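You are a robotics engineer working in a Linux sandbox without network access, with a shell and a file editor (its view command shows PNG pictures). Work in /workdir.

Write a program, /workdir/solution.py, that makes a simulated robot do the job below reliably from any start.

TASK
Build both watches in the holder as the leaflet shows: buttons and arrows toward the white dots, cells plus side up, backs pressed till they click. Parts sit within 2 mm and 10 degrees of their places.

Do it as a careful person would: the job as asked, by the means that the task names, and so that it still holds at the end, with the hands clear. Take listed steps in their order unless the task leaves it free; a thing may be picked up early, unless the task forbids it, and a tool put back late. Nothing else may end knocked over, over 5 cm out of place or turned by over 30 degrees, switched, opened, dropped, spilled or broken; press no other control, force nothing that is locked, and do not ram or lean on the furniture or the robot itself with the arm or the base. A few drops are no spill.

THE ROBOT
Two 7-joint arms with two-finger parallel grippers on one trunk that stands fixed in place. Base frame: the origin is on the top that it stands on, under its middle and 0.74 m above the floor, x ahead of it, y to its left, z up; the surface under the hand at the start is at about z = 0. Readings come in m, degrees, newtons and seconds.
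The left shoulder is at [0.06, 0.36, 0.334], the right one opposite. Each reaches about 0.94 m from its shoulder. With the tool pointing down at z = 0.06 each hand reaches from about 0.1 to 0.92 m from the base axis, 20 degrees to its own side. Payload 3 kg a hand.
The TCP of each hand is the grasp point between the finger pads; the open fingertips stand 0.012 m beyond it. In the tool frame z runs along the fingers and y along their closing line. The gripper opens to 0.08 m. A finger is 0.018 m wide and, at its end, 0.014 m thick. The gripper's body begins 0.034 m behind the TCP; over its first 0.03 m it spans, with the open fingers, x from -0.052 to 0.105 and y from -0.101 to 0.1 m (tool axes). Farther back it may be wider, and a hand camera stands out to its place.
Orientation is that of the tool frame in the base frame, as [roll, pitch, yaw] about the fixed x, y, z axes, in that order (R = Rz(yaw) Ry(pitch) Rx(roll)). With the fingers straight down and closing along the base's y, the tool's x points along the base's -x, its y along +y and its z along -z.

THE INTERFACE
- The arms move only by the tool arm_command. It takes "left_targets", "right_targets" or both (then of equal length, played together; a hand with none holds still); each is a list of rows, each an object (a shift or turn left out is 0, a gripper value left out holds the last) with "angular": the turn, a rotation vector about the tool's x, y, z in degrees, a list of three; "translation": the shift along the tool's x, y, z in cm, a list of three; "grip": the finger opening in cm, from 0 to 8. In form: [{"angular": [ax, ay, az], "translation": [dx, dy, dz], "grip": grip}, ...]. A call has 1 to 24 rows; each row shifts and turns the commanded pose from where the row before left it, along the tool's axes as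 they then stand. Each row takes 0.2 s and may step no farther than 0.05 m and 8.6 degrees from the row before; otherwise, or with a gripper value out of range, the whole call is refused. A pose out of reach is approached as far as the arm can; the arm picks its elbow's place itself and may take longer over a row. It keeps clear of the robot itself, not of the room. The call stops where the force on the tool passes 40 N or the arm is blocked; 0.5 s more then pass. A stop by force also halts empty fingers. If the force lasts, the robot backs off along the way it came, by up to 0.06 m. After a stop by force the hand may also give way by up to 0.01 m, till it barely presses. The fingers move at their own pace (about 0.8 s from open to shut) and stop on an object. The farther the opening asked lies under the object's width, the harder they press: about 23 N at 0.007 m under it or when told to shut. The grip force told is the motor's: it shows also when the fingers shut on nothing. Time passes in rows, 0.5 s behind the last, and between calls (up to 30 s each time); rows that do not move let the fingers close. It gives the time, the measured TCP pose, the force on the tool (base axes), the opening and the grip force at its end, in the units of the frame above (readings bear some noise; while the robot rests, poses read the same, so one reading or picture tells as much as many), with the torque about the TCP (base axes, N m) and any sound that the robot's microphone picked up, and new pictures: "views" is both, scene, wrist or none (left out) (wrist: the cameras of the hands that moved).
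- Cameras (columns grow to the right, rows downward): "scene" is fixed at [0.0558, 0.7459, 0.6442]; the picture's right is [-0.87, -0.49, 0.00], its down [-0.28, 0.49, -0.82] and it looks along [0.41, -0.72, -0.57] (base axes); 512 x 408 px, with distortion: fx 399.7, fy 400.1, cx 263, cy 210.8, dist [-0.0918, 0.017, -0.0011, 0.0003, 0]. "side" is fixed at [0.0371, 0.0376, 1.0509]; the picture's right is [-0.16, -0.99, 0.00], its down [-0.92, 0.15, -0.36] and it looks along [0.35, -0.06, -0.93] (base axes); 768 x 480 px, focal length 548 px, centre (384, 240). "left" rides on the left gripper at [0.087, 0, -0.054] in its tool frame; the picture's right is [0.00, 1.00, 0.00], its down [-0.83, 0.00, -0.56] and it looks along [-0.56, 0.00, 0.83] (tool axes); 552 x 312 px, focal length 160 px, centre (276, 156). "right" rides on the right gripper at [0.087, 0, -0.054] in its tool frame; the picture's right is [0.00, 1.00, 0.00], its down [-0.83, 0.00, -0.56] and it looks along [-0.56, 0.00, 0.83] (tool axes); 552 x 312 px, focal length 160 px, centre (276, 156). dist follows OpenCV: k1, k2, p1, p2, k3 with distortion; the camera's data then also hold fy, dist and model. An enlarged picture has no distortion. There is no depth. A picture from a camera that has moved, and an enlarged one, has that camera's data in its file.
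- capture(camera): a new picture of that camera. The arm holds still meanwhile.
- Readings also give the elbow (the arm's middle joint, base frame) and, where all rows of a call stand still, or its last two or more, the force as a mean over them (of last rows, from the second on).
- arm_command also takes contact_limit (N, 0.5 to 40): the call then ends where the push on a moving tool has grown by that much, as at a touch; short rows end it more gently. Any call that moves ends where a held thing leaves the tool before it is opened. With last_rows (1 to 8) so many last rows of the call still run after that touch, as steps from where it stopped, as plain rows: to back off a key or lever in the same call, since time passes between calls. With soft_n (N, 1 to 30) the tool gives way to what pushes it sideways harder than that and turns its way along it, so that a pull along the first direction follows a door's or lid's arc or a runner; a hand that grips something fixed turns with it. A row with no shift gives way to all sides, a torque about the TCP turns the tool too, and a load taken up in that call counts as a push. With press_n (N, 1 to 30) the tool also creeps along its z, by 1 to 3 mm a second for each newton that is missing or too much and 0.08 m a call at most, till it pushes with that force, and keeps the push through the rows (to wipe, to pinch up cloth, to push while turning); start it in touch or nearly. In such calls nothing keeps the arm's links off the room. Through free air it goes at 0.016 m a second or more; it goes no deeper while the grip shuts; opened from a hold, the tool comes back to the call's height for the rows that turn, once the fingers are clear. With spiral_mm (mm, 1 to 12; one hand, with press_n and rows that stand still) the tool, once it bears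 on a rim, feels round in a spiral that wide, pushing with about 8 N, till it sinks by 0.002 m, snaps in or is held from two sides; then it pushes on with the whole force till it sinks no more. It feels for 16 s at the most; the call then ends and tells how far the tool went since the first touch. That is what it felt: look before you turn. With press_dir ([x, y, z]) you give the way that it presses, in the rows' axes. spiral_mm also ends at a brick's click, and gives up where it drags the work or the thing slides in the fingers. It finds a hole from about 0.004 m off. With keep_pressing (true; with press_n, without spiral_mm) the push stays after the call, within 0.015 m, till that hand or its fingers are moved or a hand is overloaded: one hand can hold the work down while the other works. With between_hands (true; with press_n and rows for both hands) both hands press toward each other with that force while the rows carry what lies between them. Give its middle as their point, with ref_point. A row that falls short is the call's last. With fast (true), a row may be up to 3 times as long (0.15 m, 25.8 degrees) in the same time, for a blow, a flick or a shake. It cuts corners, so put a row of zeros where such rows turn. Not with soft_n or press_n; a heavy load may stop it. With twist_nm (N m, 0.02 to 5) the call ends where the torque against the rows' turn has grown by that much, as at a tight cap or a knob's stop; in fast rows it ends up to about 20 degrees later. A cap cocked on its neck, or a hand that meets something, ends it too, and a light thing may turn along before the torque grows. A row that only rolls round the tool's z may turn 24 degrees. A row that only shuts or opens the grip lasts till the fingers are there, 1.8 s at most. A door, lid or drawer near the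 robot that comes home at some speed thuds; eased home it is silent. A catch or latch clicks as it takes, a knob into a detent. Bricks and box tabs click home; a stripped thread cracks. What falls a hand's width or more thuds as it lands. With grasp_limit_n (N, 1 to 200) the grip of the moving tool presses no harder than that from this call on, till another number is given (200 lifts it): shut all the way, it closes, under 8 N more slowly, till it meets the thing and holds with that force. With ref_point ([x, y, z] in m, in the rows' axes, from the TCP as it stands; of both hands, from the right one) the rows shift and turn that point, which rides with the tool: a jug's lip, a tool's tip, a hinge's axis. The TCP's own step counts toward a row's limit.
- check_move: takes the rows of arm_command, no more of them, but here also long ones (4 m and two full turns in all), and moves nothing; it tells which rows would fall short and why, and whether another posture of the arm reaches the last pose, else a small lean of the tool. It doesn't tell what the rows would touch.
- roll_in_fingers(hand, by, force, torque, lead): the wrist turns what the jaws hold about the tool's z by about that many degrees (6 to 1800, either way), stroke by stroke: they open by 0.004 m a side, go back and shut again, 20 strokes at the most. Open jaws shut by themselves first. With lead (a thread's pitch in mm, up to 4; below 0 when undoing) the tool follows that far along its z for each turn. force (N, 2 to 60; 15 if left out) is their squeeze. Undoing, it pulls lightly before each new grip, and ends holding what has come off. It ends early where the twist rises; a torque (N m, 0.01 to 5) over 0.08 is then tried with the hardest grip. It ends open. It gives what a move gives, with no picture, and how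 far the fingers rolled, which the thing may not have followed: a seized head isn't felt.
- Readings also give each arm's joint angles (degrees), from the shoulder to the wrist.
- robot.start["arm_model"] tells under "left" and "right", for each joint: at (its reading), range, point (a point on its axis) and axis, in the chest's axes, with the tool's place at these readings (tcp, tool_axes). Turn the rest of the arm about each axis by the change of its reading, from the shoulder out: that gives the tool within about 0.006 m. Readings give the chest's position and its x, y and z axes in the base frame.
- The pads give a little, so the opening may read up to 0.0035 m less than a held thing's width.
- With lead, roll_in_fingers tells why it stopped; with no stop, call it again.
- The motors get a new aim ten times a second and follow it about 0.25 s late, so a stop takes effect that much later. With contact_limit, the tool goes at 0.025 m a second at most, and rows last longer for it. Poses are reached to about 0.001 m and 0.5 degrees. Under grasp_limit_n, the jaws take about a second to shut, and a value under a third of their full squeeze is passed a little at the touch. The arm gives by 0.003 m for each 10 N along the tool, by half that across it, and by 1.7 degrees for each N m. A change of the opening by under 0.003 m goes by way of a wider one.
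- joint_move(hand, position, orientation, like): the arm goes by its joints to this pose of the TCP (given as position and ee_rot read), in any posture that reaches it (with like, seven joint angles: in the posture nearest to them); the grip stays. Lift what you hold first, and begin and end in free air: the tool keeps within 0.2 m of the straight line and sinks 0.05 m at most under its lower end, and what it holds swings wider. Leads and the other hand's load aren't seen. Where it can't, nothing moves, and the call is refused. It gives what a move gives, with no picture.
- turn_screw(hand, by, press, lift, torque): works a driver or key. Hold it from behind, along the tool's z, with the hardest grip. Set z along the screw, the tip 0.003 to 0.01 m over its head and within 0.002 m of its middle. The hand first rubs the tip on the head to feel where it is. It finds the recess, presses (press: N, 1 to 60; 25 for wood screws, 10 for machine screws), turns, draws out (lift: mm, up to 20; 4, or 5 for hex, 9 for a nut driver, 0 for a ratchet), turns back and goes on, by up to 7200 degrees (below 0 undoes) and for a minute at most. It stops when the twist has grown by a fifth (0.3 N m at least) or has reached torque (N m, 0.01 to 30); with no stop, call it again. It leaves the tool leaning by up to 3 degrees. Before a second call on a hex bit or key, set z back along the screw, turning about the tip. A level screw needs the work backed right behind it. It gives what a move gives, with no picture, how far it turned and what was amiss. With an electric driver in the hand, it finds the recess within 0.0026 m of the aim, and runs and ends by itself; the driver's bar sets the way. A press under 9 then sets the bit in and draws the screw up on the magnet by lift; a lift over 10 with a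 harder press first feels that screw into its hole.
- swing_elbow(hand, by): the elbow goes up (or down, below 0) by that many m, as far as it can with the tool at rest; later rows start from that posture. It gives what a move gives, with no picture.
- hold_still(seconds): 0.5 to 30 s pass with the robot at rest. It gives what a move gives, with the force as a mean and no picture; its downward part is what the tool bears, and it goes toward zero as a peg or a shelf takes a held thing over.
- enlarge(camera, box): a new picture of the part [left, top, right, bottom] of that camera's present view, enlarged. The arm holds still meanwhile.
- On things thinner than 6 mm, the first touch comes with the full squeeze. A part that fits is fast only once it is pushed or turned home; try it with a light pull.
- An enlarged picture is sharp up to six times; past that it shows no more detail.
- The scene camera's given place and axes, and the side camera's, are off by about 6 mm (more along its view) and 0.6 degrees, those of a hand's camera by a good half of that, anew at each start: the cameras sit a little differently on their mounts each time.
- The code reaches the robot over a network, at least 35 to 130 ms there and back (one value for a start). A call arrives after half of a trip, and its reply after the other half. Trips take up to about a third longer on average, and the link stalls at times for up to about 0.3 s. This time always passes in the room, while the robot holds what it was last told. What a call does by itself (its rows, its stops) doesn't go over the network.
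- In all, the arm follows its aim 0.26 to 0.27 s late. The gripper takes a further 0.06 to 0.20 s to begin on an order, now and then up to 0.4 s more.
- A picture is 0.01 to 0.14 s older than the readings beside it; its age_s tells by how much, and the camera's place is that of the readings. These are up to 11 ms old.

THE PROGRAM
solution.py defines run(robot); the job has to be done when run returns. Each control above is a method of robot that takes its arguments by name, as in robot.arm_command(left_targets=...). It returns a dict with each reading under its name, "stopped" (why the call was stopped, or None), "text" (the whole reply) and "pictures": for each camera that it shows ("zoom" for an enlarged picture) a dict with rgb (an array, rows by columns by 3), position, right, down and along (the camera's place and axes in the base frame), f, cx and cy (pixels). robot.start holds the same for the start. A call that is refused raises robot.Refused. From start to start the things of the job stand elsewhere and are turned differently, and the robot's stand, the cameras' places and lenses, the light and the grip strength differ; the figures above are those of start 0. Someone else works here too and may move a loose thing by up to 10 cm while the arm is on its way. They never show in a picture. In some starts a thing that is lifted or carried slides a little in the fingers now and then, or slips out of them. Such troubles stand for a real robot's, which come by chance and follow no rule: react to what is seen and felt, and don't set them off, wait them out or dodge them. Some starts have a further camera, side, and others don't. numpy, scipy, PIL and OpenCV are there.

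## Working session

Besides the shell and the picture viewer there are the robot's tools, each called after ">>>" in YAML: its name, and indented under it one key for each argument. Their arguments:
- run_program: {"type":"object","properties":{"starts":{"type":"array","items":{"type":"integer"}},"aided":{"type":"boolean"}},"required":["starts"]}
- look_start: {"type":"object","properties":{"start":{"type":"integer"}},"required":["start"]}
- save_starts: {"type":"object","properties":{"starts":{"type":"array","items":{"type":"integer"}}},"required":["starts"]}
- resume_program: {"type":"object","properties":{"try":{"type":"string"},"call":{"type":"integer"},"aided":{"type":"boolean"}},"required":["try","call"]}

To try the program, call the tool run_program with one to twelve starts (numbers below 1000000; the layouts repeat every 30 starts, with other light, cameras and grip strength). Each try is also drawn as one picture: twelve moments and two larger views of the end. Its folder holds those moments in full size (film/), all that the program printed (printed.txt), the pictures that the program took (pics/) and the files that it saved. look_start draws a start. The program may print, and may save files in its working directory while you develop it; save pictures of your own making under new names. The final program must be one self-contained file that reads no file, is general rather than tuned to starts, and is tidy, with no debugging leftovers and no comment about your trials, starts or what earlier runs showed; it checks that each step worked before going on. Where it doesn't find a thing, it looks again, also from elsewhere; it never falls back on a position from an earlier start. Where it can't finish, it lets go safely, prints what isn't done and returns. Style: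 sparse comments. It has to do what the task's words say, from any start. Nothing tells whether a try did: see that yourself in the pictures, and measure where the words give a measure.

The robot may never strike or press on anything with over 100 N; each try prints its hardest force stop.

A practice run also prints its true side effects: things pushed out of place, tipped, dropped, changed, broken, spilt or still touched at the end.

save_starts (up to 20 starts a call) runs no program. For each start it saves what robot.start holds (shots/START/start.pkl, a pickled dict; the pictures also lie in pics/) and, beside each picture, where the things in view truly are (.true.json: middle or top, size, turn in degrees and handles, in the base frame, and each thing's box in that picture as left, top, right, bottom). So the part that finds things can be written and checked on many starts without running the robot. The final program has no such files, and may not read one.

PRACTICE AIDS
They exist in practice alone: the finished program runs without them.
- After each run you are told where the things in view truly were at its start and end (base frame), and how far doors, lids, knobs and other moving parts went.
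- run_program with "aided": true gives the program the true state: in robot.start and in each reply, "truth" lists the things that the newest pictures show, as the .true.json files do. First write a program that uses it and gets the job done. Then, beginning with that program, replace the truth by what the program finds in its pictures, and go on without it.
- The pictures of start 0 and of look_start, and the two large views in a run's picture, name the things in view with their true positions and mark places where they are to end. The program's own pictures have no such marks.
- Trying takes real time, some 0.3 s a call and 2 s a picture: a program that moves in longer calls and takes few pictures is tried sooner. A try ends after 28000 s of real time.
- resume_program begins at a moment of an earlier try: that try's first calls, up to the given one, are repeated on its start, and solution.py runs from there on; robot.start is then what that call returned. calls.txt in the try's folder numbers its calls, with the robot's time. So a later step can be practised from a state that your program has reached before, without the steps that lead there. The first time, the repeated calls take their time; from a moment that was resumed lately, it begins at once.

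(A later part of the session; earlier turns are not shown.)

```bash
cd /workdir && cat dev/src/a_vision.py
```

```text
"""Builds two watches in the twin holder, guided by the hand cameras."""
from functools import partial

import cv2
import numpy as np
from scipy.ndimage import distance_transform_edt, gaussian_filter1d, maximum_filter, uniform_filter1d
from scipy.spatial.transform import Rotation

MM = 0.001
DEG = np.pi / 180
UP = np.array([0.0, 0.0, 1.0])
GOOD = 0.78  # share of a model's edges that a sound fit meets


# ---------------------------------------------------------------- poses

class Pose:
    def __init__(self, p=(0, 0, 0), R=None):
        self.p = np.array(p, float)
        self.R = np.eye(3) if R is None else np.array(R, float)

    def __matmul__(self, other):
        return Pose(self(other.p), self.R @ other.R)

    def __call__(self, points):
        return np.asarray(points) @ self.R.T + self.p

    def inv(self):
        return Pose(-self.R.T @ self.p, self.R.T)

    def shifted(self, by):
        return Pose(self.p + by, self.R)

    def nudged(self, x):
        return Pose(self.p + x[:3], turn(x[3:]) @ self.R)

    def spun(self, angle):
        return Pose(self.p, self.R @ turn(UP * angle))

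    @property
    def yaw(self):
        return np.arctan2(self.R[1, 0], self.R[0, 0])

    @property
    def tilt(self):
        return np.arccos(min(1.0, abs(self.R[2, 2])))


def turn(vector):
    return Rotation.from_rotvec(vector).as_matrix()


def rotvec(R):
    return Rotation.from_matrix(R).as_rotvec()


def level(p, yaw=0.0):
    return Pose(p, turn(UP * yaw))


def wrap(angle):
    return (angle + np.pi) % (2 * np.pi) - np.pi


def norm(v):
    return np.linalg.norm(v, axis=-1)


def unit(v):
    return v / (norm(v)[..., None] + 1e-12)


def heading(angle):
    return np.stack([np.cos(angle), np.sin(angle), 0 * angle], -1)


# ---------------------------------------------------------------- part models (mm, z up from the foot)

def circle(r, z, x=0.0, y=0.0, tag=0):
    a = np.linspace(0, 2 * np.pi, max(12, int(4 * r)), endpoint=False)
    return edge_rows(r * heading(a) + [x, y, z], heading(a + np.pi / 2), 0, tag)


def line(a, b, radius=0.0, tag=0):
    """A straight edge; with a radius, a rounded one that shows as an outline."""
    a, b = np.array(a, float), np.array(b, float)
    n = max(2, int(norm(b - a) / 1.2))
    points = a + (np.arange(n)[:, None] + 0.5) / n * (b - a)
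    return np.vstack([edge_rows(points, unit(b - a) + 0 * points, r, tag) for r in {radius, -radius}])


def polygon(corners, z, tag=0):
    return np.vstack([line((*a, z), (*b, z), tag=tag) for a, b in zip(corners, corners[1:] + corners[:1])])


def edge_rows(points, tangents, radius, tag):
    return np.c_[points * MM, tangents, np.full(len(points), radius * MM), np.full(len(points), tag)]


def in_profile(P, heights, outer, inner=None):
    r, z = np.hypot(P[..., 0], P[..., 1]), P[..., 2]
    inside = (z > heights[0] + 0.08) & (z < heights[-1] - 0.08) & (r < np.interp(z, heights, outer) - 0.08)
    return inside if inner is None else inside & (r > np.interp(z, heights, inner) + 0.08)


def in_box(P, middle, half, rounding=0.1):
    return norm(np.maximum(abs(P - middle) - half, 0)) < rounding - 0.03


class Model:
    """A thing's edges (tagged ones show how it is turned), its solid, and marks that tell front from rear."""

    def __init__(self, name, edges, solid, radius=0.0, height=0.0, marks=()):
        self.name, self.rows, self.solid = name, np.vstack(edges), lambda P: solid(P / MM)
        self.keyed = self.rows[:, 7].any()
        self.radius, self.height, self.marks = radius * MM, height * MM, np.array(marks)

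    def outline(self, pose, margin):
        rim = (self.radius + margin) * heading(np.arange(16) * np.pi / 8)
        return pose(np.r_[rim, rim + UP * self.height])


def shell_model():
    a = np.linspace(0, 2 * np.pi, 12, endpoint=False)
    button_face = edge_rows(np.c_[25.6 + 0 * a, 2 * np.cos(a), 9 + 2 * np.sin(a)], np.c_[0 * a, -np.sin(a), np.cos(a)], 0, 1)
    edges = [circle(23, 14), circle(20.17, 14), button_face, line((22.8, 0, 9), (25.3, 0, 9), 2.6, 1),
             line((16.5, -7.5, 4.5), (16.5, 7.5, 4.5), tag=1)]
    for side in (-1, 1):
        edges.append(line((-9.7, 26 * side, 6.5), (9.7, 26 * side, 6.5), 0.8, 1))
        for x in (-12, -11, 11, 12):
            edges += [line((x, 21 * side, z), (x, 27.2 * side, z), 1, 1) for z in (4.5, 8.5)]
            edges.append(line((x, 27.2 * side, 4.5), (x, 27.2 * side, 8.5), 1, 1))

    def solid(P):
        return (in_profile(P, [0, 2, 2.01, 8, 14], [23] * 5, [-1, -1, 19, 19, 20.17])
                | in_box(abs(P), (11.5, 23.6, 6.5), (0.5, 3.6, 2), 0.95) & (P[..., 2] > 0))
    marks = [(18.3, a, 4.6, 40) for a in (-6, 0, 6)] + [(r, 0, 11.7, 20) for r in (23.8, 24.5, 25.2)] + [(25.7, 0, 10, 20)]
    return Model('shell', edges, solid, 23, 14, marks)


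def board_model():
    outline = [tuple(p[:2]) for p in 18.5 * heading(np.linspace(29.5, 330.5, 19) * DEG)]
    edges = [circle(6.04, 4), circle(2.5, 4), polygon([(12.7, 0), (7.5, 3.55), (7.5, -3.55)], 4, 1)]
    for x0, x1, y0, y1 in ((4, 8, 7.5, 11.5), (-11, -6, 7, 11), (-11, -7, -11, -6), (2, 8, -11, -8)):
        for d in (-0.08, 0.27):
            corners = [(x0 + d, y0 + d), (x1 - d, y0 + d), (x1 - d, y1 - d), (x0 + d, y1 - d)]
            edges.append(polygon(corners, 4, 1))
    edges.append(polygon(outline, 3.85))
    return Model('board', edges, lambda P: in_profile(P, [0, 3.9], [18.1, 18.1]) & (P[..., 0] < 16), 18.5, 4)


def pad_model():
    edges = [circle(21, 0), circle(3.05, 0, 32, tag=1)]
    for x in (-18.4, 18.4):
        for y in (-20.6, 20.6):
            edges += [circle(4.05, 4.6, x, y, 1), line((x, y, 0.5), (x, y, 4), 4.05, 1)]

    def solid(P):
        return in_profile(P - np.sign(P) * [18.4, 20.6, 0], [0, 4.6, 8], [4.05, 4.05, 2])
    return Model('pad', edges, solid, 33, 8, [(32, 0, 0, 15)])


SHELL, BOARD, PAD = shell_model(), board_model(), pad_model()
RING = Model('ring', [circle(r, z) for r in (18.5, 12.65) for z in (0.8, 4.2)],
             lambda P: in_profile(P, [0, 0.8, 4.2, 5], [17.7, 18.5, 18.5, 17.7], [13.45, 12.65, 12.65, 13.45]), 18.5, 5)
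CELL = Model('cell', [circle(11.9, 4.85), circle(12.27, 0.7)],
             lambda P: in_profile(P, [0, 0.7, 4.45, 4.85], [11.6, 12.27, 12.27, 11.9]), 12.25, 5)
BACK = Model('back', [circle(22, 4), circle(22, 1.3), circle(7, 5.3)],
             lambda P: in_profile(P, [1.3, 4, 5.2], [22, 22, 7]), 22, 6)


# ---------------------------------------------------------------- pictures

class Shot:
    """A picture with its camera's pose (x right, y down, z along the view) and what may hide things in it."""

    def __init__(self, picture, camera, screens=()):
        self.rgb = picture['rgb'].astype(np.float32)
        self.f, self.centre = picture['f'], np.array([picture['cx'], picture['cy']]) - 0.5
        self.camera, self.screens, self.maps = camera, list(screens), {}
        self.size = np.array(self.rgb.shape[1::-1])

    def project(self, P):
        d = (P - self.camera.p) @ self.camera.R
        return self.centre + self.f * d[..., :2] / np.maximum(d[..., 2:], 1e-3)

    def shows(self, uv, margin=3):
        return ((uv > margin) & (uv < self.size - 1 - margin)).all(-1)

    def sample(self, uv):
        uv = np.float32(uv)
        flat = uv.reshape(len(uv), -1, 2)
        found = cv2.remap(self.rgb, flat, None, cv2.INTER_LINEAR, borderMode=cv2.BORDER_REPLICATE)
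        return found.reshape(*uv.shape[:-1], 3)

    def scale(self, P):
        return self.f / ((P - self.camera.p) @ self.camera.R[:, 2])

    def clear(self, P, screens=()):
        """Which points have a free line of sight."""
        reach = np.r_[0, 0.2, 0.4, 0.7, np.arange(1, 8, 0.5), np.arange(8, 90, 1.5)] * MM
        rays = P[:, None] + reach[:, None] * unit(self.camera.p - P)[:, None]
        free = self.shows(self.project(P))
        for solid, pose in [*screens, *self.screens]:
            free &= ~solid(pose.inv()(rays)).any(1)
        return free

    def edges(self, model, pose, tag=None):
        """The model's visible edge points in its own frame, and their normals in the picture."""
        rows = model.rows if tag is None else model.rows[model.rows[:, 7] == tag]
        points, tangents = rows[:, :3], rows[:, 3:6]
        points = points + rows[:, 6:7] * unit(np.cross(tangents, pose.inv()(self.camera.p) - points))
        seen = self.clear(pose(points), [(model.solid, pose)])
        points = points[seen]
        along = unit(self.project(pose(points + 0.1 * MM * tangents[seen])) - self.project(pose(points)))
        return points, along[:, ::-1] * [1, -1]

    def match(self, uv, normals, width):
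        """For each point, the offset along its normal to the likeliest edge, and that edge's contrast."""
        s = np.arange(-2 * width - 4, 2 * width + 4.1) / 2
        line_ = uv[:, None] + s[:, None] * normals[:, None]
        aside = normals[:, None, ::-1] * [1, -1]
        profile = sum(self.sample(line_ + k * aside) for k in (-2, -1, 0, 1, 2)) / 5
        g = 2 * norm(gaussian_filter1d(profile, 1.4, axis=1, order=1))
        mid = g[:, 1:-1]
        peak = (mid >= g[:, :-2]) & (mid > g[:, 2:]) & (abs(s[1:-1]) <= width)
        merit = peak * np.sqrt(np.minimum(mid, 30)) * np.exp(-(s[1:-1] / width) ** 2)
        k, i = merit.argmax(1) + 1, np.arange(len(uv))
        a, b, c = g[i, k - 1], g[i, k], g[i, k + 1]
        return s[k] + np.clip((a - c) / (a - 2 * b + c - 1e-9), -1, 1) / 4, b * (merit.max(1) > 0)

    def edge_maps(self, blur):
        """How edge-like each pixel is, for each of twelve directions of the normal."""
        blur = 1.2 ** round(np.log(max(blur, 1)) / np.log(1.2))
        if blur in self.maps:
            return self.maps[blur]
        smooth = cv2.GaussianBlur(self.rgb, (0, 0), blur)
        gy, gx = np.gradient(smooth, axis=(0, 1))
        xx, xy, yy = (gx * gx).sum(2), (gx * gy).sum(2), (gy * gy).sum(2)
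        g = np.array([np.sqrt(np.maximum(c * c * xx + 2 * c * s * xy + s * s * yy, 0))
                      for c, s, _ in np.float32(heading(np.arange(12) * np.pi / 12))]) * blur
        strength = g.max(0)
        crest = strength / (cv2.dilate(strength, np.ones((2 * round(2 * blur) + 1,) * 2)) + 0.1)
        g = g / (g + 4)
        self.maps[blur] = (g - np.roll(g, 6, 0)) * crest
        return self.maps[blur]


def edge_score(shot, maps, P, normals):
    uv = np.rint(shot.project(P)).astype(int)
    inside = shot.shows(uv, 0)
    uv = np.clip(uv, 0, shot.size - 1)
    k = np.rint(np.arctan2(normals[..., 1], normals[..., 0]) * 12 / np.pi).astype(int) % 12
    return (maps[k, uv[..., 1], uv[..., 0]] * inside).mean(-1)


def slide(shot, model, pose, span, depth, tag=None, steps=(MM, 0.3 * MM)):
    """The shift, within span on the level and depth along the line of sight, that best lays edges on edges."""
    sight = pose.p - shot.camera.p
    for reach, step in zip((span, 1.2 * MM), steps):
        points, normals = shot.edges(model, pose, tag)
        if len(points) < 10:
            return pose, 0.0
        maps = shot.edge_maps(0.6 * step * shot.scale(pose.p))
        g = np.arange(-reach, reach + step / 2, step)
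        shifts = np.stack(np.meshgrid(g, g, [0]), -1).reshape(-1, 1, 3)
        n = round(depth * model.radius / norm(sight) / step * 1.5)
        depths = np.arange(-n, n + 1)[:, None] / max(n, 1) * depth * unit(sight)
        every = slice(None, None, len(points) // 120 + 1)
        score = edge_score(shot, maps, pose(points[every]) + (shifts + depths)[:, :, None], normals[every])
        i, k = np.unravel_index(score.argmax(), score.shape)
        pose = pose.shifted(shifts[i, 0])
    return pose.shifted(depths[k]), score.max() * np.sqrt(len(points))


def mark_merit(shot, model, pose):
    """How much the marks (radius, angle, height, angle to plain ground) stand out from what is beside them."""
    r, angle, z, gap = model.marks.T
    here, *beside = (pose(MM * (r[:, None] * heading((angle + k * gap) * DEG) + z[:, None] * UP)) for k in (0, 1, -1))
    colour, *others = (np.log(shot.sample(shot.project(P)) + 10) for P in (here, *beside))
    return (norm(colour - others).min(0) - 0.4) @ shot.clear(here, [(model.solid, pose)])


def spin(shot, model, pose):
    """The turn about the thing's own axis that best explains the picture."""
    maps = shot.edge_maps(0.3 * MM * shot.scale(pose.p))

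    def merit(turned):
        points, normals = shot.edges(model, turned, 1)
        return (edge_score(shot, maps, turned(points), normals) - 0.07) * len(points) if len(points) else 0
    return max((pose.spun(angle) for angle in np.arange(0, 360, 3) * DEG), key=merit)


def fit(shot, model, pose, slack, widths=(0.6, 0.4, 0.25, 0.25), tag=None):
    """Refines a pose on the edges, given its spread in place and angle. Also gives the share of edges met."""
    start, x, slack = pose, np.zeros(6), np.repeat(slack, 3)
    for width in widths:
        points, normals = shot.edges(model, pose, tag)
        if len(points) < 20:
            return start, 0.0
        uv = shot.project(pose(points))
        offset, contrast = shot.match(uv, normals, max(2, round(width * MM * shot.scale(pose.p))))

        def misses(x):
            return ((shot.project(start.nudged(x * slack)(points)) - uv) * normals).sum(1) - offset
        for _ in range(4):
            miss = misses(x)
            J = np.stack([(misses(x + 1e-3 * e) - miss) / 1e-3 for e in np.eye(6)], 1)
            w = np.minimum(contrast / 8, 1) / (1 + (miss / (2.5 * width)) ** 2) / 4
            x = x - np.linalg.solve(J.T @ (w[:, None] * J) + np.eye(6), J.T @ (w * miss) + x)
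        pose = start.nudged(x * slack)
    return pose, float(np.mean((abs(misses(x)) < 1.2) & (contrast > 2)))


def locate(shot, model, guess, span, depth=0.0, turning=False, slack=(2 * MM, 2 * DEG)):
    """Like fit, but from a guess that is off by up to span and depth and, if turning, by any turn."""
    turning = turning and model.keyed
    pose = slide(shot, model, guess, span, depth, 0 if turning else None)[0]
    if turning:
        pose = spin(shot, model, fit(shot, model, pose, (slack[0], slack[1] / 4), tag=0)[0])
        pose = fit(shot, model, pose, slack, (1.0, 0.6))[0]
        if len(model.marks):
            both = [fit(shot, model, turned, slack) for turned in (pose, pose.spun(np.pi))]
            return max(both, key=lambda found: mark_merit(shot, model, found[0]) + 60 * found[1])
    return fit(shot, model, pose, slack)


def leanings(pose, step, most):
    g = np.arange(-(most // step), most // step + 1) * step
    return [pose.nudged(np.array([0, 0, 0, a, b, 0]) * DEG) for a in g for b in g if np.hypot(a, b) <= most]


def hunt(shot, model, guess, span, depth, slack=(2 * MM, 3 * DEG)):
    """Like locate, for a thing that is turned any way and may lie askew."""
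    def merit(found):
        return (found[1] - 0.5) * np.sqrt(len(shot.edges(model, found[0])[0]))
    best = locate(shot, model, guess, span, depth, True, slack)
    if best[1] > GOOD:
        return best
    slack = (slack[0], 8 * DEG)
    rough = [slide(shot, model, pose, span, depth, 0, [1.5 * MM]) for pose in leanings(level(guess.p), 9, 40)]
    for pose, _ in sorted(rough, key=lambda found: -found[1])[:4]:
        pose = fit(shot, model, pose, (5 * MM, 8 * DEG), (1.5, 1.0, 0.6), 0)[0]
        best = max(best, locate(shot, model, pose, MM, 8 * MM, True, slack), key=merit)
    best = max(best, *(locate(shot, model, pose, 2 * MM, 8 * MM, False, slack) for pose in leanings(best[0], 3, 5)), key=merit)
    return max(locate(shot, model, best[0], MM, MM, True, slack), best, key=merit)


def follow(shot, model, pose, span, depth):
    """Finds a thing again near its last pose, also if it has since been turned or tipped."""
    found = locate(shot, model, pose, span, depth, slack=(2 * MM, 3 * DEG))
    return found if found[1] > GOOD else max(found, hunt(shot, model, pose, span, depth), key=lambda result: result[1])
```

```bash
cd /workdir && cat dev/src/b_hands.py dev/src/c_table.py
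```

```text
# ---------------------------------------------------------------- hands

TIP = 12 * MM  # fingertips beyond the TCP
OPEN = 0.08
STILL = {'translation': [0, 0, 0]}
CAMERA = Pose((0.0866, 0, -0.0535), turn((0, -34.23 * DEG, 0)) @ turn(UP * 90 * DEG))


class Trouble(Exception):
    """A step did not work out."""


def down(p, yaw, lean=0.0):
    """The tool pointing down; at yaw 0 its camera is on the robot's side and looks ahead."""
    return Pose(p, turn(UP * yaw) @ turn((0, lean + np.pi, 0)))


def finger_solid(width):
    def solid(P):
        x, y, z = np.moveaxis(P / MM, -1, 0)
        y = abs(y) - width / MM / 2
        return (abs(x) < 10) & (z < 12.5) & (y > np.where(z > -7, -0.7, 7)) & (y < 16 - 0.45 * np.minimum(z + 4, 0))
    return solid


def finger_seams(width):
    """Where the dark pads meet the bright fingers."""
    front, top = width / MM / 2 + 9.87, width / MM / 2 + 8.48
    ends = [((8.7, front, -4.8), (8.7, front, 8.8)), ((7, top, -5.8), (-7, top, -5.8))]
    edges = [line(*np.multiply(pair, (1, side, 1))) for pair in ends for side in (-1, 1)]
    return Model('fingers', edges, lambda P: np.zeros(P.shape[:-1], bool))


class Hand:
    def __init__(self, robot, name):
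        self.robot, self.name, self.side = robot, name, 1 if name == 'left' else -1
        self.shoulder, self.rest = np.array([0.06, 0.36 * self.side, 0]), (0.355, 0.566 * self.side, 0.33)
        self.lens, self.mount = robot.start['pictures'][name], CAMERA
        self.load, self.lean, self.clicks, self.parked = None, 0.0, 0, False
        self.read(robot.start)
        self.aim = self.pose

    def read(self, reply):
        turned = Rotation.from_euler('xyz', reply[f'{self.name}_ee_rot'], degrees=True)
        self.pose = Pose(reply[f'{self.name}_position'], turned.as_matrix())
        self.width, self.joints = reply[f'{self.name}_width'], np.array(reply[f'{self.name}_joint angles']) * DEG
        self.force, self.stopped = np.array(reply[f'{self.name}_force']), reply.get('stopped')
        self.clicks += any(word in str(reply.get('heard')) for word in ('snap', 'click'))

    def bearing(self, p):
        return np.arctan2(p[..., 1] - self.shoulder[1], p[..., 0] - self.shoulder[0])

    @property
    def yaw(self):
        """The yaw as in down(), with whole turns counted the way the last joint is wound."""
        wound = self.bearing(self.pose.p) + self.side * self.joints[6]
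        return wound + wrap(np.arctan2(-self.pose.R[0, 1], self.pose.R[1, 1]) - wound)

    def holds(self):
        return self.load is not None and self.width > 2.5 * MM

    def rows(self, poses, step, swing=8 * DEG):
        rows, at = [], self.aim
        for pose in poses:
            shift, angle = pose.p - at.p, rotvec(at.R.T @ pose.R)
            n = int(max(norm(shift) / step, norm(angle) / swing)) + 1
            rows += [{'translation': (shift @ at.R @ turn(angle * i / n) * 100 / n).tolist(),
                      'angular': (angle / n / DEG).tolist()} for i in range(n)]
            at = pose
        return rows

    def can_reach(self, poses):
        return 'fall short' not in self.robot.check_move(**{f'{self.name}_targets': self.rows(poses, 9, np.pi)})['text']

    def command(self, rows, **options):
        self.read(self.robot.arm_command(**{f'{self.name}_targets': rows}, **options))
        return not self.stopped

    def move(self, *poses, step=0.04, grip=None, **options):
        """Goes through the poses and comes to rest; tells whether it got to the last."""
        rows = self.rows(poses, step) + [STILL] * 2
        if grip is not None:
            rows[0] = {**rows[0], 'grip': grip * 100}
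        done = all(self.command(rows[i:i + 24], **options) for i in range(0, len(rows), 24))
        miss = poses[-1].p - self.pose.p
        done = done and norm(miss) < 12 * MM and norm(rotvec(self.pose.R.T @ poses[-1].R)) < 4 * DEG
        self.aim = poses[-1].shifted(-miss * (0.8 if norm(miss) > 1.5 * MM else 0.4)) if done else self.pose
        self.parked = False
        return done

    def go(self, *poses, **options):
        if not self.move(*poses, **options):
            raise Trouble(f'the {self.name} hand did not get through: {self.stopped or "out of reach"}')

    def lower(self, goal, across, along):
        """Creeps down onto a pose and retries till the reading agrees; tells whether the way was free."""
        for attempt in range(4):
            if attempt and not self.move(goal.shifted(3 * MM * UP)):
                return False
            if not self.move(goal, step=2 * MM, contact_limit=3):
                return False
            miss = goal.p - self.pose.p
            if norm(miss[:2]) < across and abs(miss[2]) < along:
                break
        return True

    def rise(self, height, **options):
        return self.move(Pose([*self.pose.p[:2], max(height, self.pose.p[2])], self.aim.R), **options)

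    def grip(self, width):
        self.command([{'grip': width * 100}] * 2)

    def snap(self, points):
        """An enlarged picture that shows these points."""
        wide = Shot(self.lens, self.pose @ self.mount)
        uv = wide.project(points)
        half = wide.size * np.clip((np.ptp(uv, axis=0) / wide.size).max(), 1 / 6, 1) / 2
        middle = np.clip((uv.max(0) + uv.min(0)) / 2, half, wide.size - half)
        return self.enlarge(np.rint(np.r_[middle - half, middle + half]).astype(int).tolist())

    def enlarge(self, box):
        picture = self.robot.enlarge(camera=self.name, box=box)['pictures']['zoom']
        axes = Rotation.from_matrix(np.c_[picture['right'], picture['down'], picture['along']]).as_matrix()
        self.pose = Pose(self.pose.p, axes @ CAMERA.R.T)
        return Shot(picture, self.pose @ self.mount, [(finger_solid(self.width), self.pose)])

    def calibrate(self):
        """Finds how the camera sits on the hand from the open fingers in its picture."""
        seams = finger_seams(self.width)
        points = seams.rows[:, :3]
        shot = self.snap(self.pose(np.r_[points * 1.2, points]))
        shot.screens, shot.rgb = [], 60 * np.log(shot.rgb + 10)
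        g = np.arange(-10, 10.1, 0.8) * MM
        shifts = np.stack(np.meshgrid(g, g, g), -1).reshape(-1, 1, 3)
        outward = np.sign(points) * [0, 0.8 * MM, 0]
        inner, outer = (shot.sample(shot.project(self.pose(points + k * outward + shifts))).mean(-1) for k in (-1, 1))
        guess = self.pose @ Pose(shifts[np.minimum(outer - inner, 40).mean(1).argmax(), 0])
        seen, share = fit(shot, seams, guess, (2 * MM, 0.4 * DEG), (1.0, 0.6, 0.4, 0.4))
        if share > 0.7:
            self.mount = seen.inv() @ shot.camera
        return share > 0.7


# ---------------------------------------------------------------- the table from above

MAP_CORNER, MAP_SIZE = np.array([-0.05, -0.75, 0.015]), (750, 1500)  # one pixel a millimetre, rows along x
TILES = [[u, v, u + 220, v + 124] for u in (58, 274) for v in (0, 120)]
PAD_HEIGHT, RAIL_HEIGHT = 18 * MM, 12 * MM
LEAFLET_WIDTH, LEAFLET_HEIGHT, LEAFLET_SLOPE = 0.42, 0.27, 0.5


class Thing:
    def __init__(self, model, colour, pose):
        self.model, self.colour, self.pose = model, colour, pose


def map_point(i, j):
    return MAP_CORNER + MM * np.stack([i, j, 0 * i], -1)


def map_index(P):
    return tuple(np.moveaxis(np.clip(np.rint((P - MAP_CORNER)[..., :2] / MM), 0, np.array(MAP_SIZE) - 1).astype(int), -1, 0))


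def classify(tone, r, radius):
    """The models that a round patch suggests, and its colour."""
    def mean(values, inner, outer):
        return values[(r >= inner) & (r < outer)].mean()
    light, red, blue = tone.mean(2), tone[..., 0] - tone[..., 1], tone[..., 2] - tone[..., 1]
    if radius > 20:
        models = [BACK] * bool(mean(light, 8, 12) > max(-0.35, mean(light, 0, 6) + 0.15))
        for colour, tinted in (('orange', red > 0.3), ('teal', (red < -0.3) & (blue > -0.2))):
            if mean(tinted, 17, 26) > 0.2:
                return [PAD] if mean(tinted, 0, 14) > 0.8 else [SHELL, *models], colour
        return models, None
    if radius < 15:
        return [CELL] * bool(mean(light, 0, 10) > max(-0.2, mean(light, 14, 17) + 0.1)), None
    if mean((red < -0.25) & (blue < -0.2), 8, 17) > 0.3:
        return [BOARD, RING], None
    return [RING] * bool(mean(light, 14, 17) > max(0, mean(light, 0, 11) + 0.1)), None


class TopView:
    """Pictures from one place, laid flat on the table. Tone is log colour, relative to the table's."""

    def __init__(self, shots):
        self.eye = shots[0].camera.p
        tone, source = np.zeros((*MAP_SIZE, 3), np.float32), np.zeros(MAP_SIZE, np.uint8)
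        for number, shot in enumerate(shots, 1):
            lens = np.array([[shot.f, 0, shot.centre[0]], [0, shot.f, shot.centre[1]], [0, 0, 1]])
            warp = lens @ shot.camera.R.T @ np.c_[(0, MM, 0), (MM, 0, 0), MAP_CORNER - self.eye]
            flat = cv2.warpPerspective(np.log(shot.rgb + 6), warp, MAP_SIZE[::-1], borderValue=(-1e4,) * 3,
                                       flags=cv2.INTER_LINEAR | cv2.WARP_INVERSE_MAP)
            inside = flat[..., 0] > 0
            tone[inside], source[inside] = flat[inside], number
        tone[source > 0] -= np.median(tone[source > 0], axis=0)
        self.tone, self.seen = cv2.GaussianBlur(tone, (0, 0), 1), cv2.erode(source, np.ones((9, 9))) > 0
        seams = cv2.morphologyEx(source, cv2.MORPH_GRADIENT, np.ones((3, 3))) > 0
        gx, gy = np.gradient(self.tone, axis=(0, 1))
        square = ((gx + 1j * gy) ** 2).mean(2) * self.seen * ~seams
        self.contrast = np.sqrt(abs(square))
        self.grain = square / (self.contrast * (self.contrast + 0.03) + 1e-9)

    def rounds(self):
        """Yields the place, likely models and colour of every round thing, the larger first."""
        k = np.arange(-30, 31)
        offset = k[:, None] + 1j * k
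        for radius in (21.5, 18.5, 12.3):
            band = np.exp(-((abs(offset) - radius) / 1.2) ** 2)
            kernel = band / band.sum() * np.exp(2j * np.angle(offset))
            score = cv2.filter2D(self.grain.real, -1, kernel.real) + cv2.filter2D(self.grain.imag, -1, kernel.imag)
            peaks = np.argwhere(((score > 0.35) & (score == maximum_filter(score, 25)))[30:-30, 30:-30]) + 30
            for i, j in sorted(peaks, key=lambda peak: -score[tuple(peak)]):
                yield map_point(i, j), *classify(self.tone[i - 30:i + 31, j - 30:j + 31], abs(offset), radius)

    def guess(self, model, p):
        top, foot = {PAD: (PAD_HEIGHT, PAD_HEIGHT), SHELL: (0.022, 0.008)}.get(model, (0.016, RAIL_HEIGHT))
        return level([*(self.eye + (p - self.eye) * (top - self.eye[2]) / (p - self.eye)[2])[:2], foot])

    def steps(self):
        """Where the table gives way to something brighter beyond."""
        light = self.tone.mean(2)
        near, far = np.roll(light, 3, 0), np.roll(light, -3, 0)
        return np.clip(np.minimum((far - near) / 0.25, (near + 0.6) / 0.2), 0, 1) * self.seen


class Table:
    """What several top views tell together: the leaflet's foot, with x pointing behind it, and the clutter."""

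    def __init__(self, views):
        i, j = np.indices(MAP_SIZE)
        ranges = np.array([norm(map_point(i, j) - view.eye) + 9 * ~view.seen for view in views])
        contrast = np.choose(ranges.argmin(0), [view.contrast for view in views])
        self.busy = (contrast > 0.035) | (ranges.min(0) > 9)
        steps, best = np.max([view.steps() for view in views], axis=0), 0.3
        self.leaflet = level((max(map_point(*np.nonzero(view.seen))[:, 0].max() for view in views), 0, 0))
        for yaw in np.arange(-25, 25, 0.5) * DEG:
            frame = level((0.36, 0, 0), yaw) @ Pose((0, -0.6, 0))
            warp = np.c_[frame.R[1::-1, 1::-1], (frame.p - MAP_CORNER)[1::-1] / MM]
            strip = cv2.warpAffine(steps, warp, (1200, 280), flags=cv2.INTER_LINEAR | cv2.WARP_INVERSE_MAP)
            score = uniform_filter1d(strip, round(LEAFLET_WIDTH / MM), axis=1, mode='constant')
            if score.max() > best:
                best, (i, j) = score.max(), np.unravel_index(score.argmax(), score.shape)
                self.leaflet = frame @ Pose((i * MM, j * MM, 0))

    def printed(self, p):
        """Whether a thing seen at this point can only be a picture on the leaflet."""
        x, y, _ = self.leaflet.inv()(p)
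        return x > 0 and abs(y) < LEAFLET_WIDTH / 2


def scan(hand, things, wanted, dropped):
    """Looks over the table from where the hand is, and adds each thing that a closer picture bears out."""
    def new(model, p):
        return all(norm((p - other.pose.p)[:2]) > (10 * MM if model is dropped or other.model is PAD else other.model.radius)
                   for other in things)
    view = TopView([hand.enlarge(box) for box in TILES])
    for p, models, colour in view.rounds():
        models = [model for model in models if wanted(p) and new(model, p)]
        if models:
            shot, found = hand.snap(models[0].outline(view.guess(models[0], p), 10 * MM)), []
            for model in models:
                search = hunt if model is dropped else partial(locate, turning=True)
                found.append((*search(shot, model, view.guess(model, p), 6 * MM, 22 * MM, slack=(6 * MM, 2 * DEG)), model))
                if found[-1][1] > 0.85:
                    break
            pose, share, model = max(found, key=lambda result: result[1])
            if share > 0.65 and new(model, pose.p):
                things.append(Thing(model, colour if model in (PAD, SHELL) else None, pose))
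    return view
```

```bash
cd /workdir && cat dev/src/d_plan.py
```

```text
# ---------------------------------------------------------------- planning
# A stance is a row of x, y, z, yaw and lean of the tool pointing down.

CRUISE = 0.075
YAWS = np.arange(-300, 301, 5) * DEG
LEANS = np.array([0, 4, -4, 8, -8]) * DEG
BODY = np.array([(x, y, -0.034) for x in np.linspace(-0.052, 0.105, 5) for y in np.linspace(-0.101, 0.101, 5)])
TOO_COSTLY = 12
ASKEW = 5 * DEG

# Height of the fingertips above a part's foot in the grip, and of its foot above the pad when built in.
TIPS = {SHELL: 10.5 * MM, BOARD: 1.1 * MM, RING: 1.5 * MM, CELL: 1.5 * MM, BACK: 1.9 * MM}
SEAT = {SHELL: 0.0, BOARD: 2 * MM, RING: 6 * MM, CELL: 6 * MM, BACK: 13.7 * MM}


def stances(p, yaw, lean):
    return np.stack(np.broadcast_arrays(*p, yaw, lean), -1)


def stance_pose(stance):
    return down(stance[:3], *stance[3:])


def grasp_pose(model, pose, yaw=0.0, lean=0.0):
    return down(pose(UP * TIPS[model]) + UP * 5 * MM * abs(np.sin(lean)), yaw, lean) @ Pose((0, 0, -TIP))


def margin(hand, leaflet, stance):
    """How far each stance is from the nearest limit: reach, the last joint's range, the leaflet, the robot itself."""
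    p, yaw, lean = stance[:, :3], stance[:, 3], stance[:, 4]
    R = Rotation.from_euler('yz', np.c_[lean + np.pi, yaw]).as_matrix()
    reach = norm((p - 0.21 * R[:, :, 2] - hand.shoulder)[:, :2])
    twist = hand.side * (yaw - hand.bearing(p)) / DEG
    body = p[:, None] + BODY @ R.transpose(0, 2, 1)
    x, y, z = np.moveaxis(leaflet.inv()(body), -1, 0)
    page = np.max([z * LEAFLET_SLOPE - x, abs(y) - LEAFLET_WIDTH / 2 - 0.025, z - LEAFLET_HEIGHT], axis=0)
    other_arm, post = norm(body[..., :2] + hand.shoulder[:2] * [-1, 1]) - 0.085, norm(body[..., :2]) - 0.02
    return np.min([reach - 0.28, 0.8 - reach, (twist + 195) * MM, (105 - twist) * MM,
                   page.min(1), other_arm.min(1), post.min(1)], axis=0)


def route(hand, leaflet, goal, shun=()):
    """Poses from the hand's stance to another, with room to turn, and round the points to shun."""
    start = np.r_[hand.pose.p, hand.yaw, hand.lean]
    height = 2 * CRUISE if max(start[2], goal[2]) > 2 * CRUISE else min(goal[2], CRUISE)
    first, last = (np.r_[end[:2], max(end[2], height), end[3:]] for end in (start, goal))
    middle = (first + last) / 2
    ways = [[first, middle, middle, last]]
    vias = [(x, y) for x in np.arange(0.15, 0.46, 0.05) for y in np.arange(-0.3, 0.31, 0.1)]
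    for via in vias + [(p + 0.07 * heading(k * np.pi / 4))[:2] for p in shun for k in range(8)]:
        ways.append([first, np.r_[via, middle[2:]], np.r_[via, middle[2:]], last])
        ways.append([first, np.r_[via, middle[2], first[3:]], np.r_[via, middle[2], last[3:]], last])
    ways = np.array(ways)
    legs = np.diff(ways, axis=1)
    along = ways[:, :-1, None] + legs[:, :, None] * np.linspace(0, 1, 10)[:, None]
    margins = margin(hand, leaflet, along.reshape(-1, 5)).reshape(len(ways), -1)
    shortfall = np.maximum(min(0.01, margins[0, 0], margins[0, -1]) - margins.min(1), 0)
    effort = np.maximum(norm(legs[..., :3]), 0.25 * abs(legs[..., 3])).sum(1) + norm(legs[..., :3]).sum(1)
    for p in shun:
        effort += 20 * np.maximum(0.055 - norm(along[..., :2] - p[:2]), 0).max((1, 2))
    way = [start, *ways[(effort + 200 * shortfall).argmin()], goal]
    return [stance_pose(stance) for a, b in zip(way, way[1:]) if norm(b - a) > 1e-6
            for stance in np.linspace(a, b, int(abs(b[3] - a[3]) / (120 * DEG)) + 2)[1:]] or [stance_pose(goal)]


class Planner:
    """Prices the ways of standing over a place; what has failed once is barred."""

    def __init__(self):
        self.table, self.barred = None, []

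    def stand_cost(self, hand, p, yaws, lean):
        cost = np.exp(np.minimum(-margin(hand, self.table.leaflet, stances(p, yaws, lean)) / (6 * MM), 20))
        cost += 0.1 * abs(yaws - hand.bearing(p) / 2) + 0.08 * abs(lean) / DEG
        for who, where, yaw, leaning in self.barred:
            if who is hand and norm((where - p)[:2]) < 0.02 and abs(leaning - lean) < DEG:
                cost += TOO_COSTLY * (abs(yaws - yaw) < 18 * DEG)
        return cost

    def finger_cost(self, part, others, yaws):
        """What the fingers would meet beside the part."""
        x, y = np.meshgrid(np.arange(-10, 11, 2) * MM, part.model.radius + np.arange(6, 22) * MM)
        spots = np.r_[(x + 1j * y).ravel(), (x - 1j * y).ravel()] * np.exp(1j * yaws)[:, None]
        spots = part.pose.p + np.stack([spots.real, spots.imag, 0 * spots.real], -1)
        tips = part.pose.p[2] + TIPS[part.model]
        cost = (8 if tips < RAIL_HEIGHT + MM else 1) * self.table.busy[map_index(spots)].mean(1)
        for other in others:
            if other.pose.p[2] + other.model.height > tips:
                local = abs(other.pose.inv()(spots))
                if other.model is PAD:
                    hit = (local[..., :2] < (0.045, 0.039)).all(-1) if tips < PAD_HEIGHT else norm(local[..., :2] - (0.0184, 0.0206)) < 5 * MM
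                else:
                    hit = norm(local[..., :2]) < other.model.radius + (5 if other.model is SHELL else 1) * MM
                cost += 2 * hit.any(1) + 10 * hit.mean(1)
        cost += (heading(yaws + np.pi / 2) @ part.pose.R[:, 2] / (6 * DEG)) ** 2
        if part.model is SHELL:
            cost += 0.5 * np.maximum(34 - np.arcsin(abs(np.cos(yaws - part.pose.yaw))) / DEG, 0)
        return cost

    def place_cost(self, hand, part, target, grip_yaws, lean):
        """For each yaw of the grip, the cheapest cost and yaw of setting the part at the target."""
        yaws = YAWS + (wrap(target.yaw - part.pose.yaw + grip_yaws[0] - YAWS[0]) if part.model.keyed else 0)
        turns = yaws - grip_yaws[:, None]
        cost = self.stand_cost(hand, grasp_pose(part.model, target).p, yaws, lean) + 0.15 * abs(turns)
        if part.model.keyed:
            cost[abs(wrap(part.pose.yaw + turns - target.yaw)) > DEG] = np.inf
        return cost.min(1), yaws[cost.argmin(1)]

    def grip(self, hands, part, others, target):
        """The cheapest grip as (cost, hand, yaw, lean); one that can't go straight to the target pays for a regrip."""
        fingers, options = self.finger_cost(part, others, YAWS), []
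        for hand in hands:
            for lean in LEANS:
                cost = fingers + self.stand_cost(hand, grasp_pose(part.model, part.pose).p, YAWS, lean) + 0.15 * hand.parked
                if part.pose.tilt < ASKEW:
                    cost += np.minimum(self.place_cost(hand, part, target, YAWS, lean)[0], TOO_COSTLY)
                options.append((cost.min(), hand, YAWS[cost.argmin()], lean))
        return min(options, key=lambda option: option[0])

    def stand(self, hands, p, leans=LEANS, closing=np.zeros(3)):
        """The cheapest way to stand at a point, closing along a line if one is given, as (cost, hand, yaw, lean)."""
        options = []
        for hand in hands:
            for lean in leans:
                cost = self.stand_cost(hand, p, YAWS, lean) + (0.5 if hand.parked else 0.2 * abs(YAWS - hand.yaw))
                cost += 10 * (heading(YAWS) @ closing) ** 2
                options.append((cost.min(), hand, YAWS[cost.argmin()], lean))
        return min(options, key=lambda option: option[0])

    def free_spot(self, hands, things, near):
        """A bare place on the table with room for either hand."""
        grid = np.stack(np.meshgrid(np.arange(0.15, 0.5, 0.01), np.arange(-0.3, 0.3, 0.01), [0]), -1).reshape(-1, 3)
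        room = distance_transform_edt(~self.table.busy)[map_index(grid)] * MM
        for thing in things:
            room = np.minimum(room, norm((grid - thing.pose.p)[:, :2]) - thing.model.radius - 0.02 * (thing.model is PAD))
        free = [margin(hand, self.table.leaflet, stances((grid + UP * 0.02).T, yaw * DEG, 0))
                for hand in hands for yaw in (-60, 0, 60)]
        return grid[(np.minimum(room, 0.055) + 0.5 * np.minimum(free, 0.01).mean(0) - 0.01 * norm(grid - near)).argmax()]
```

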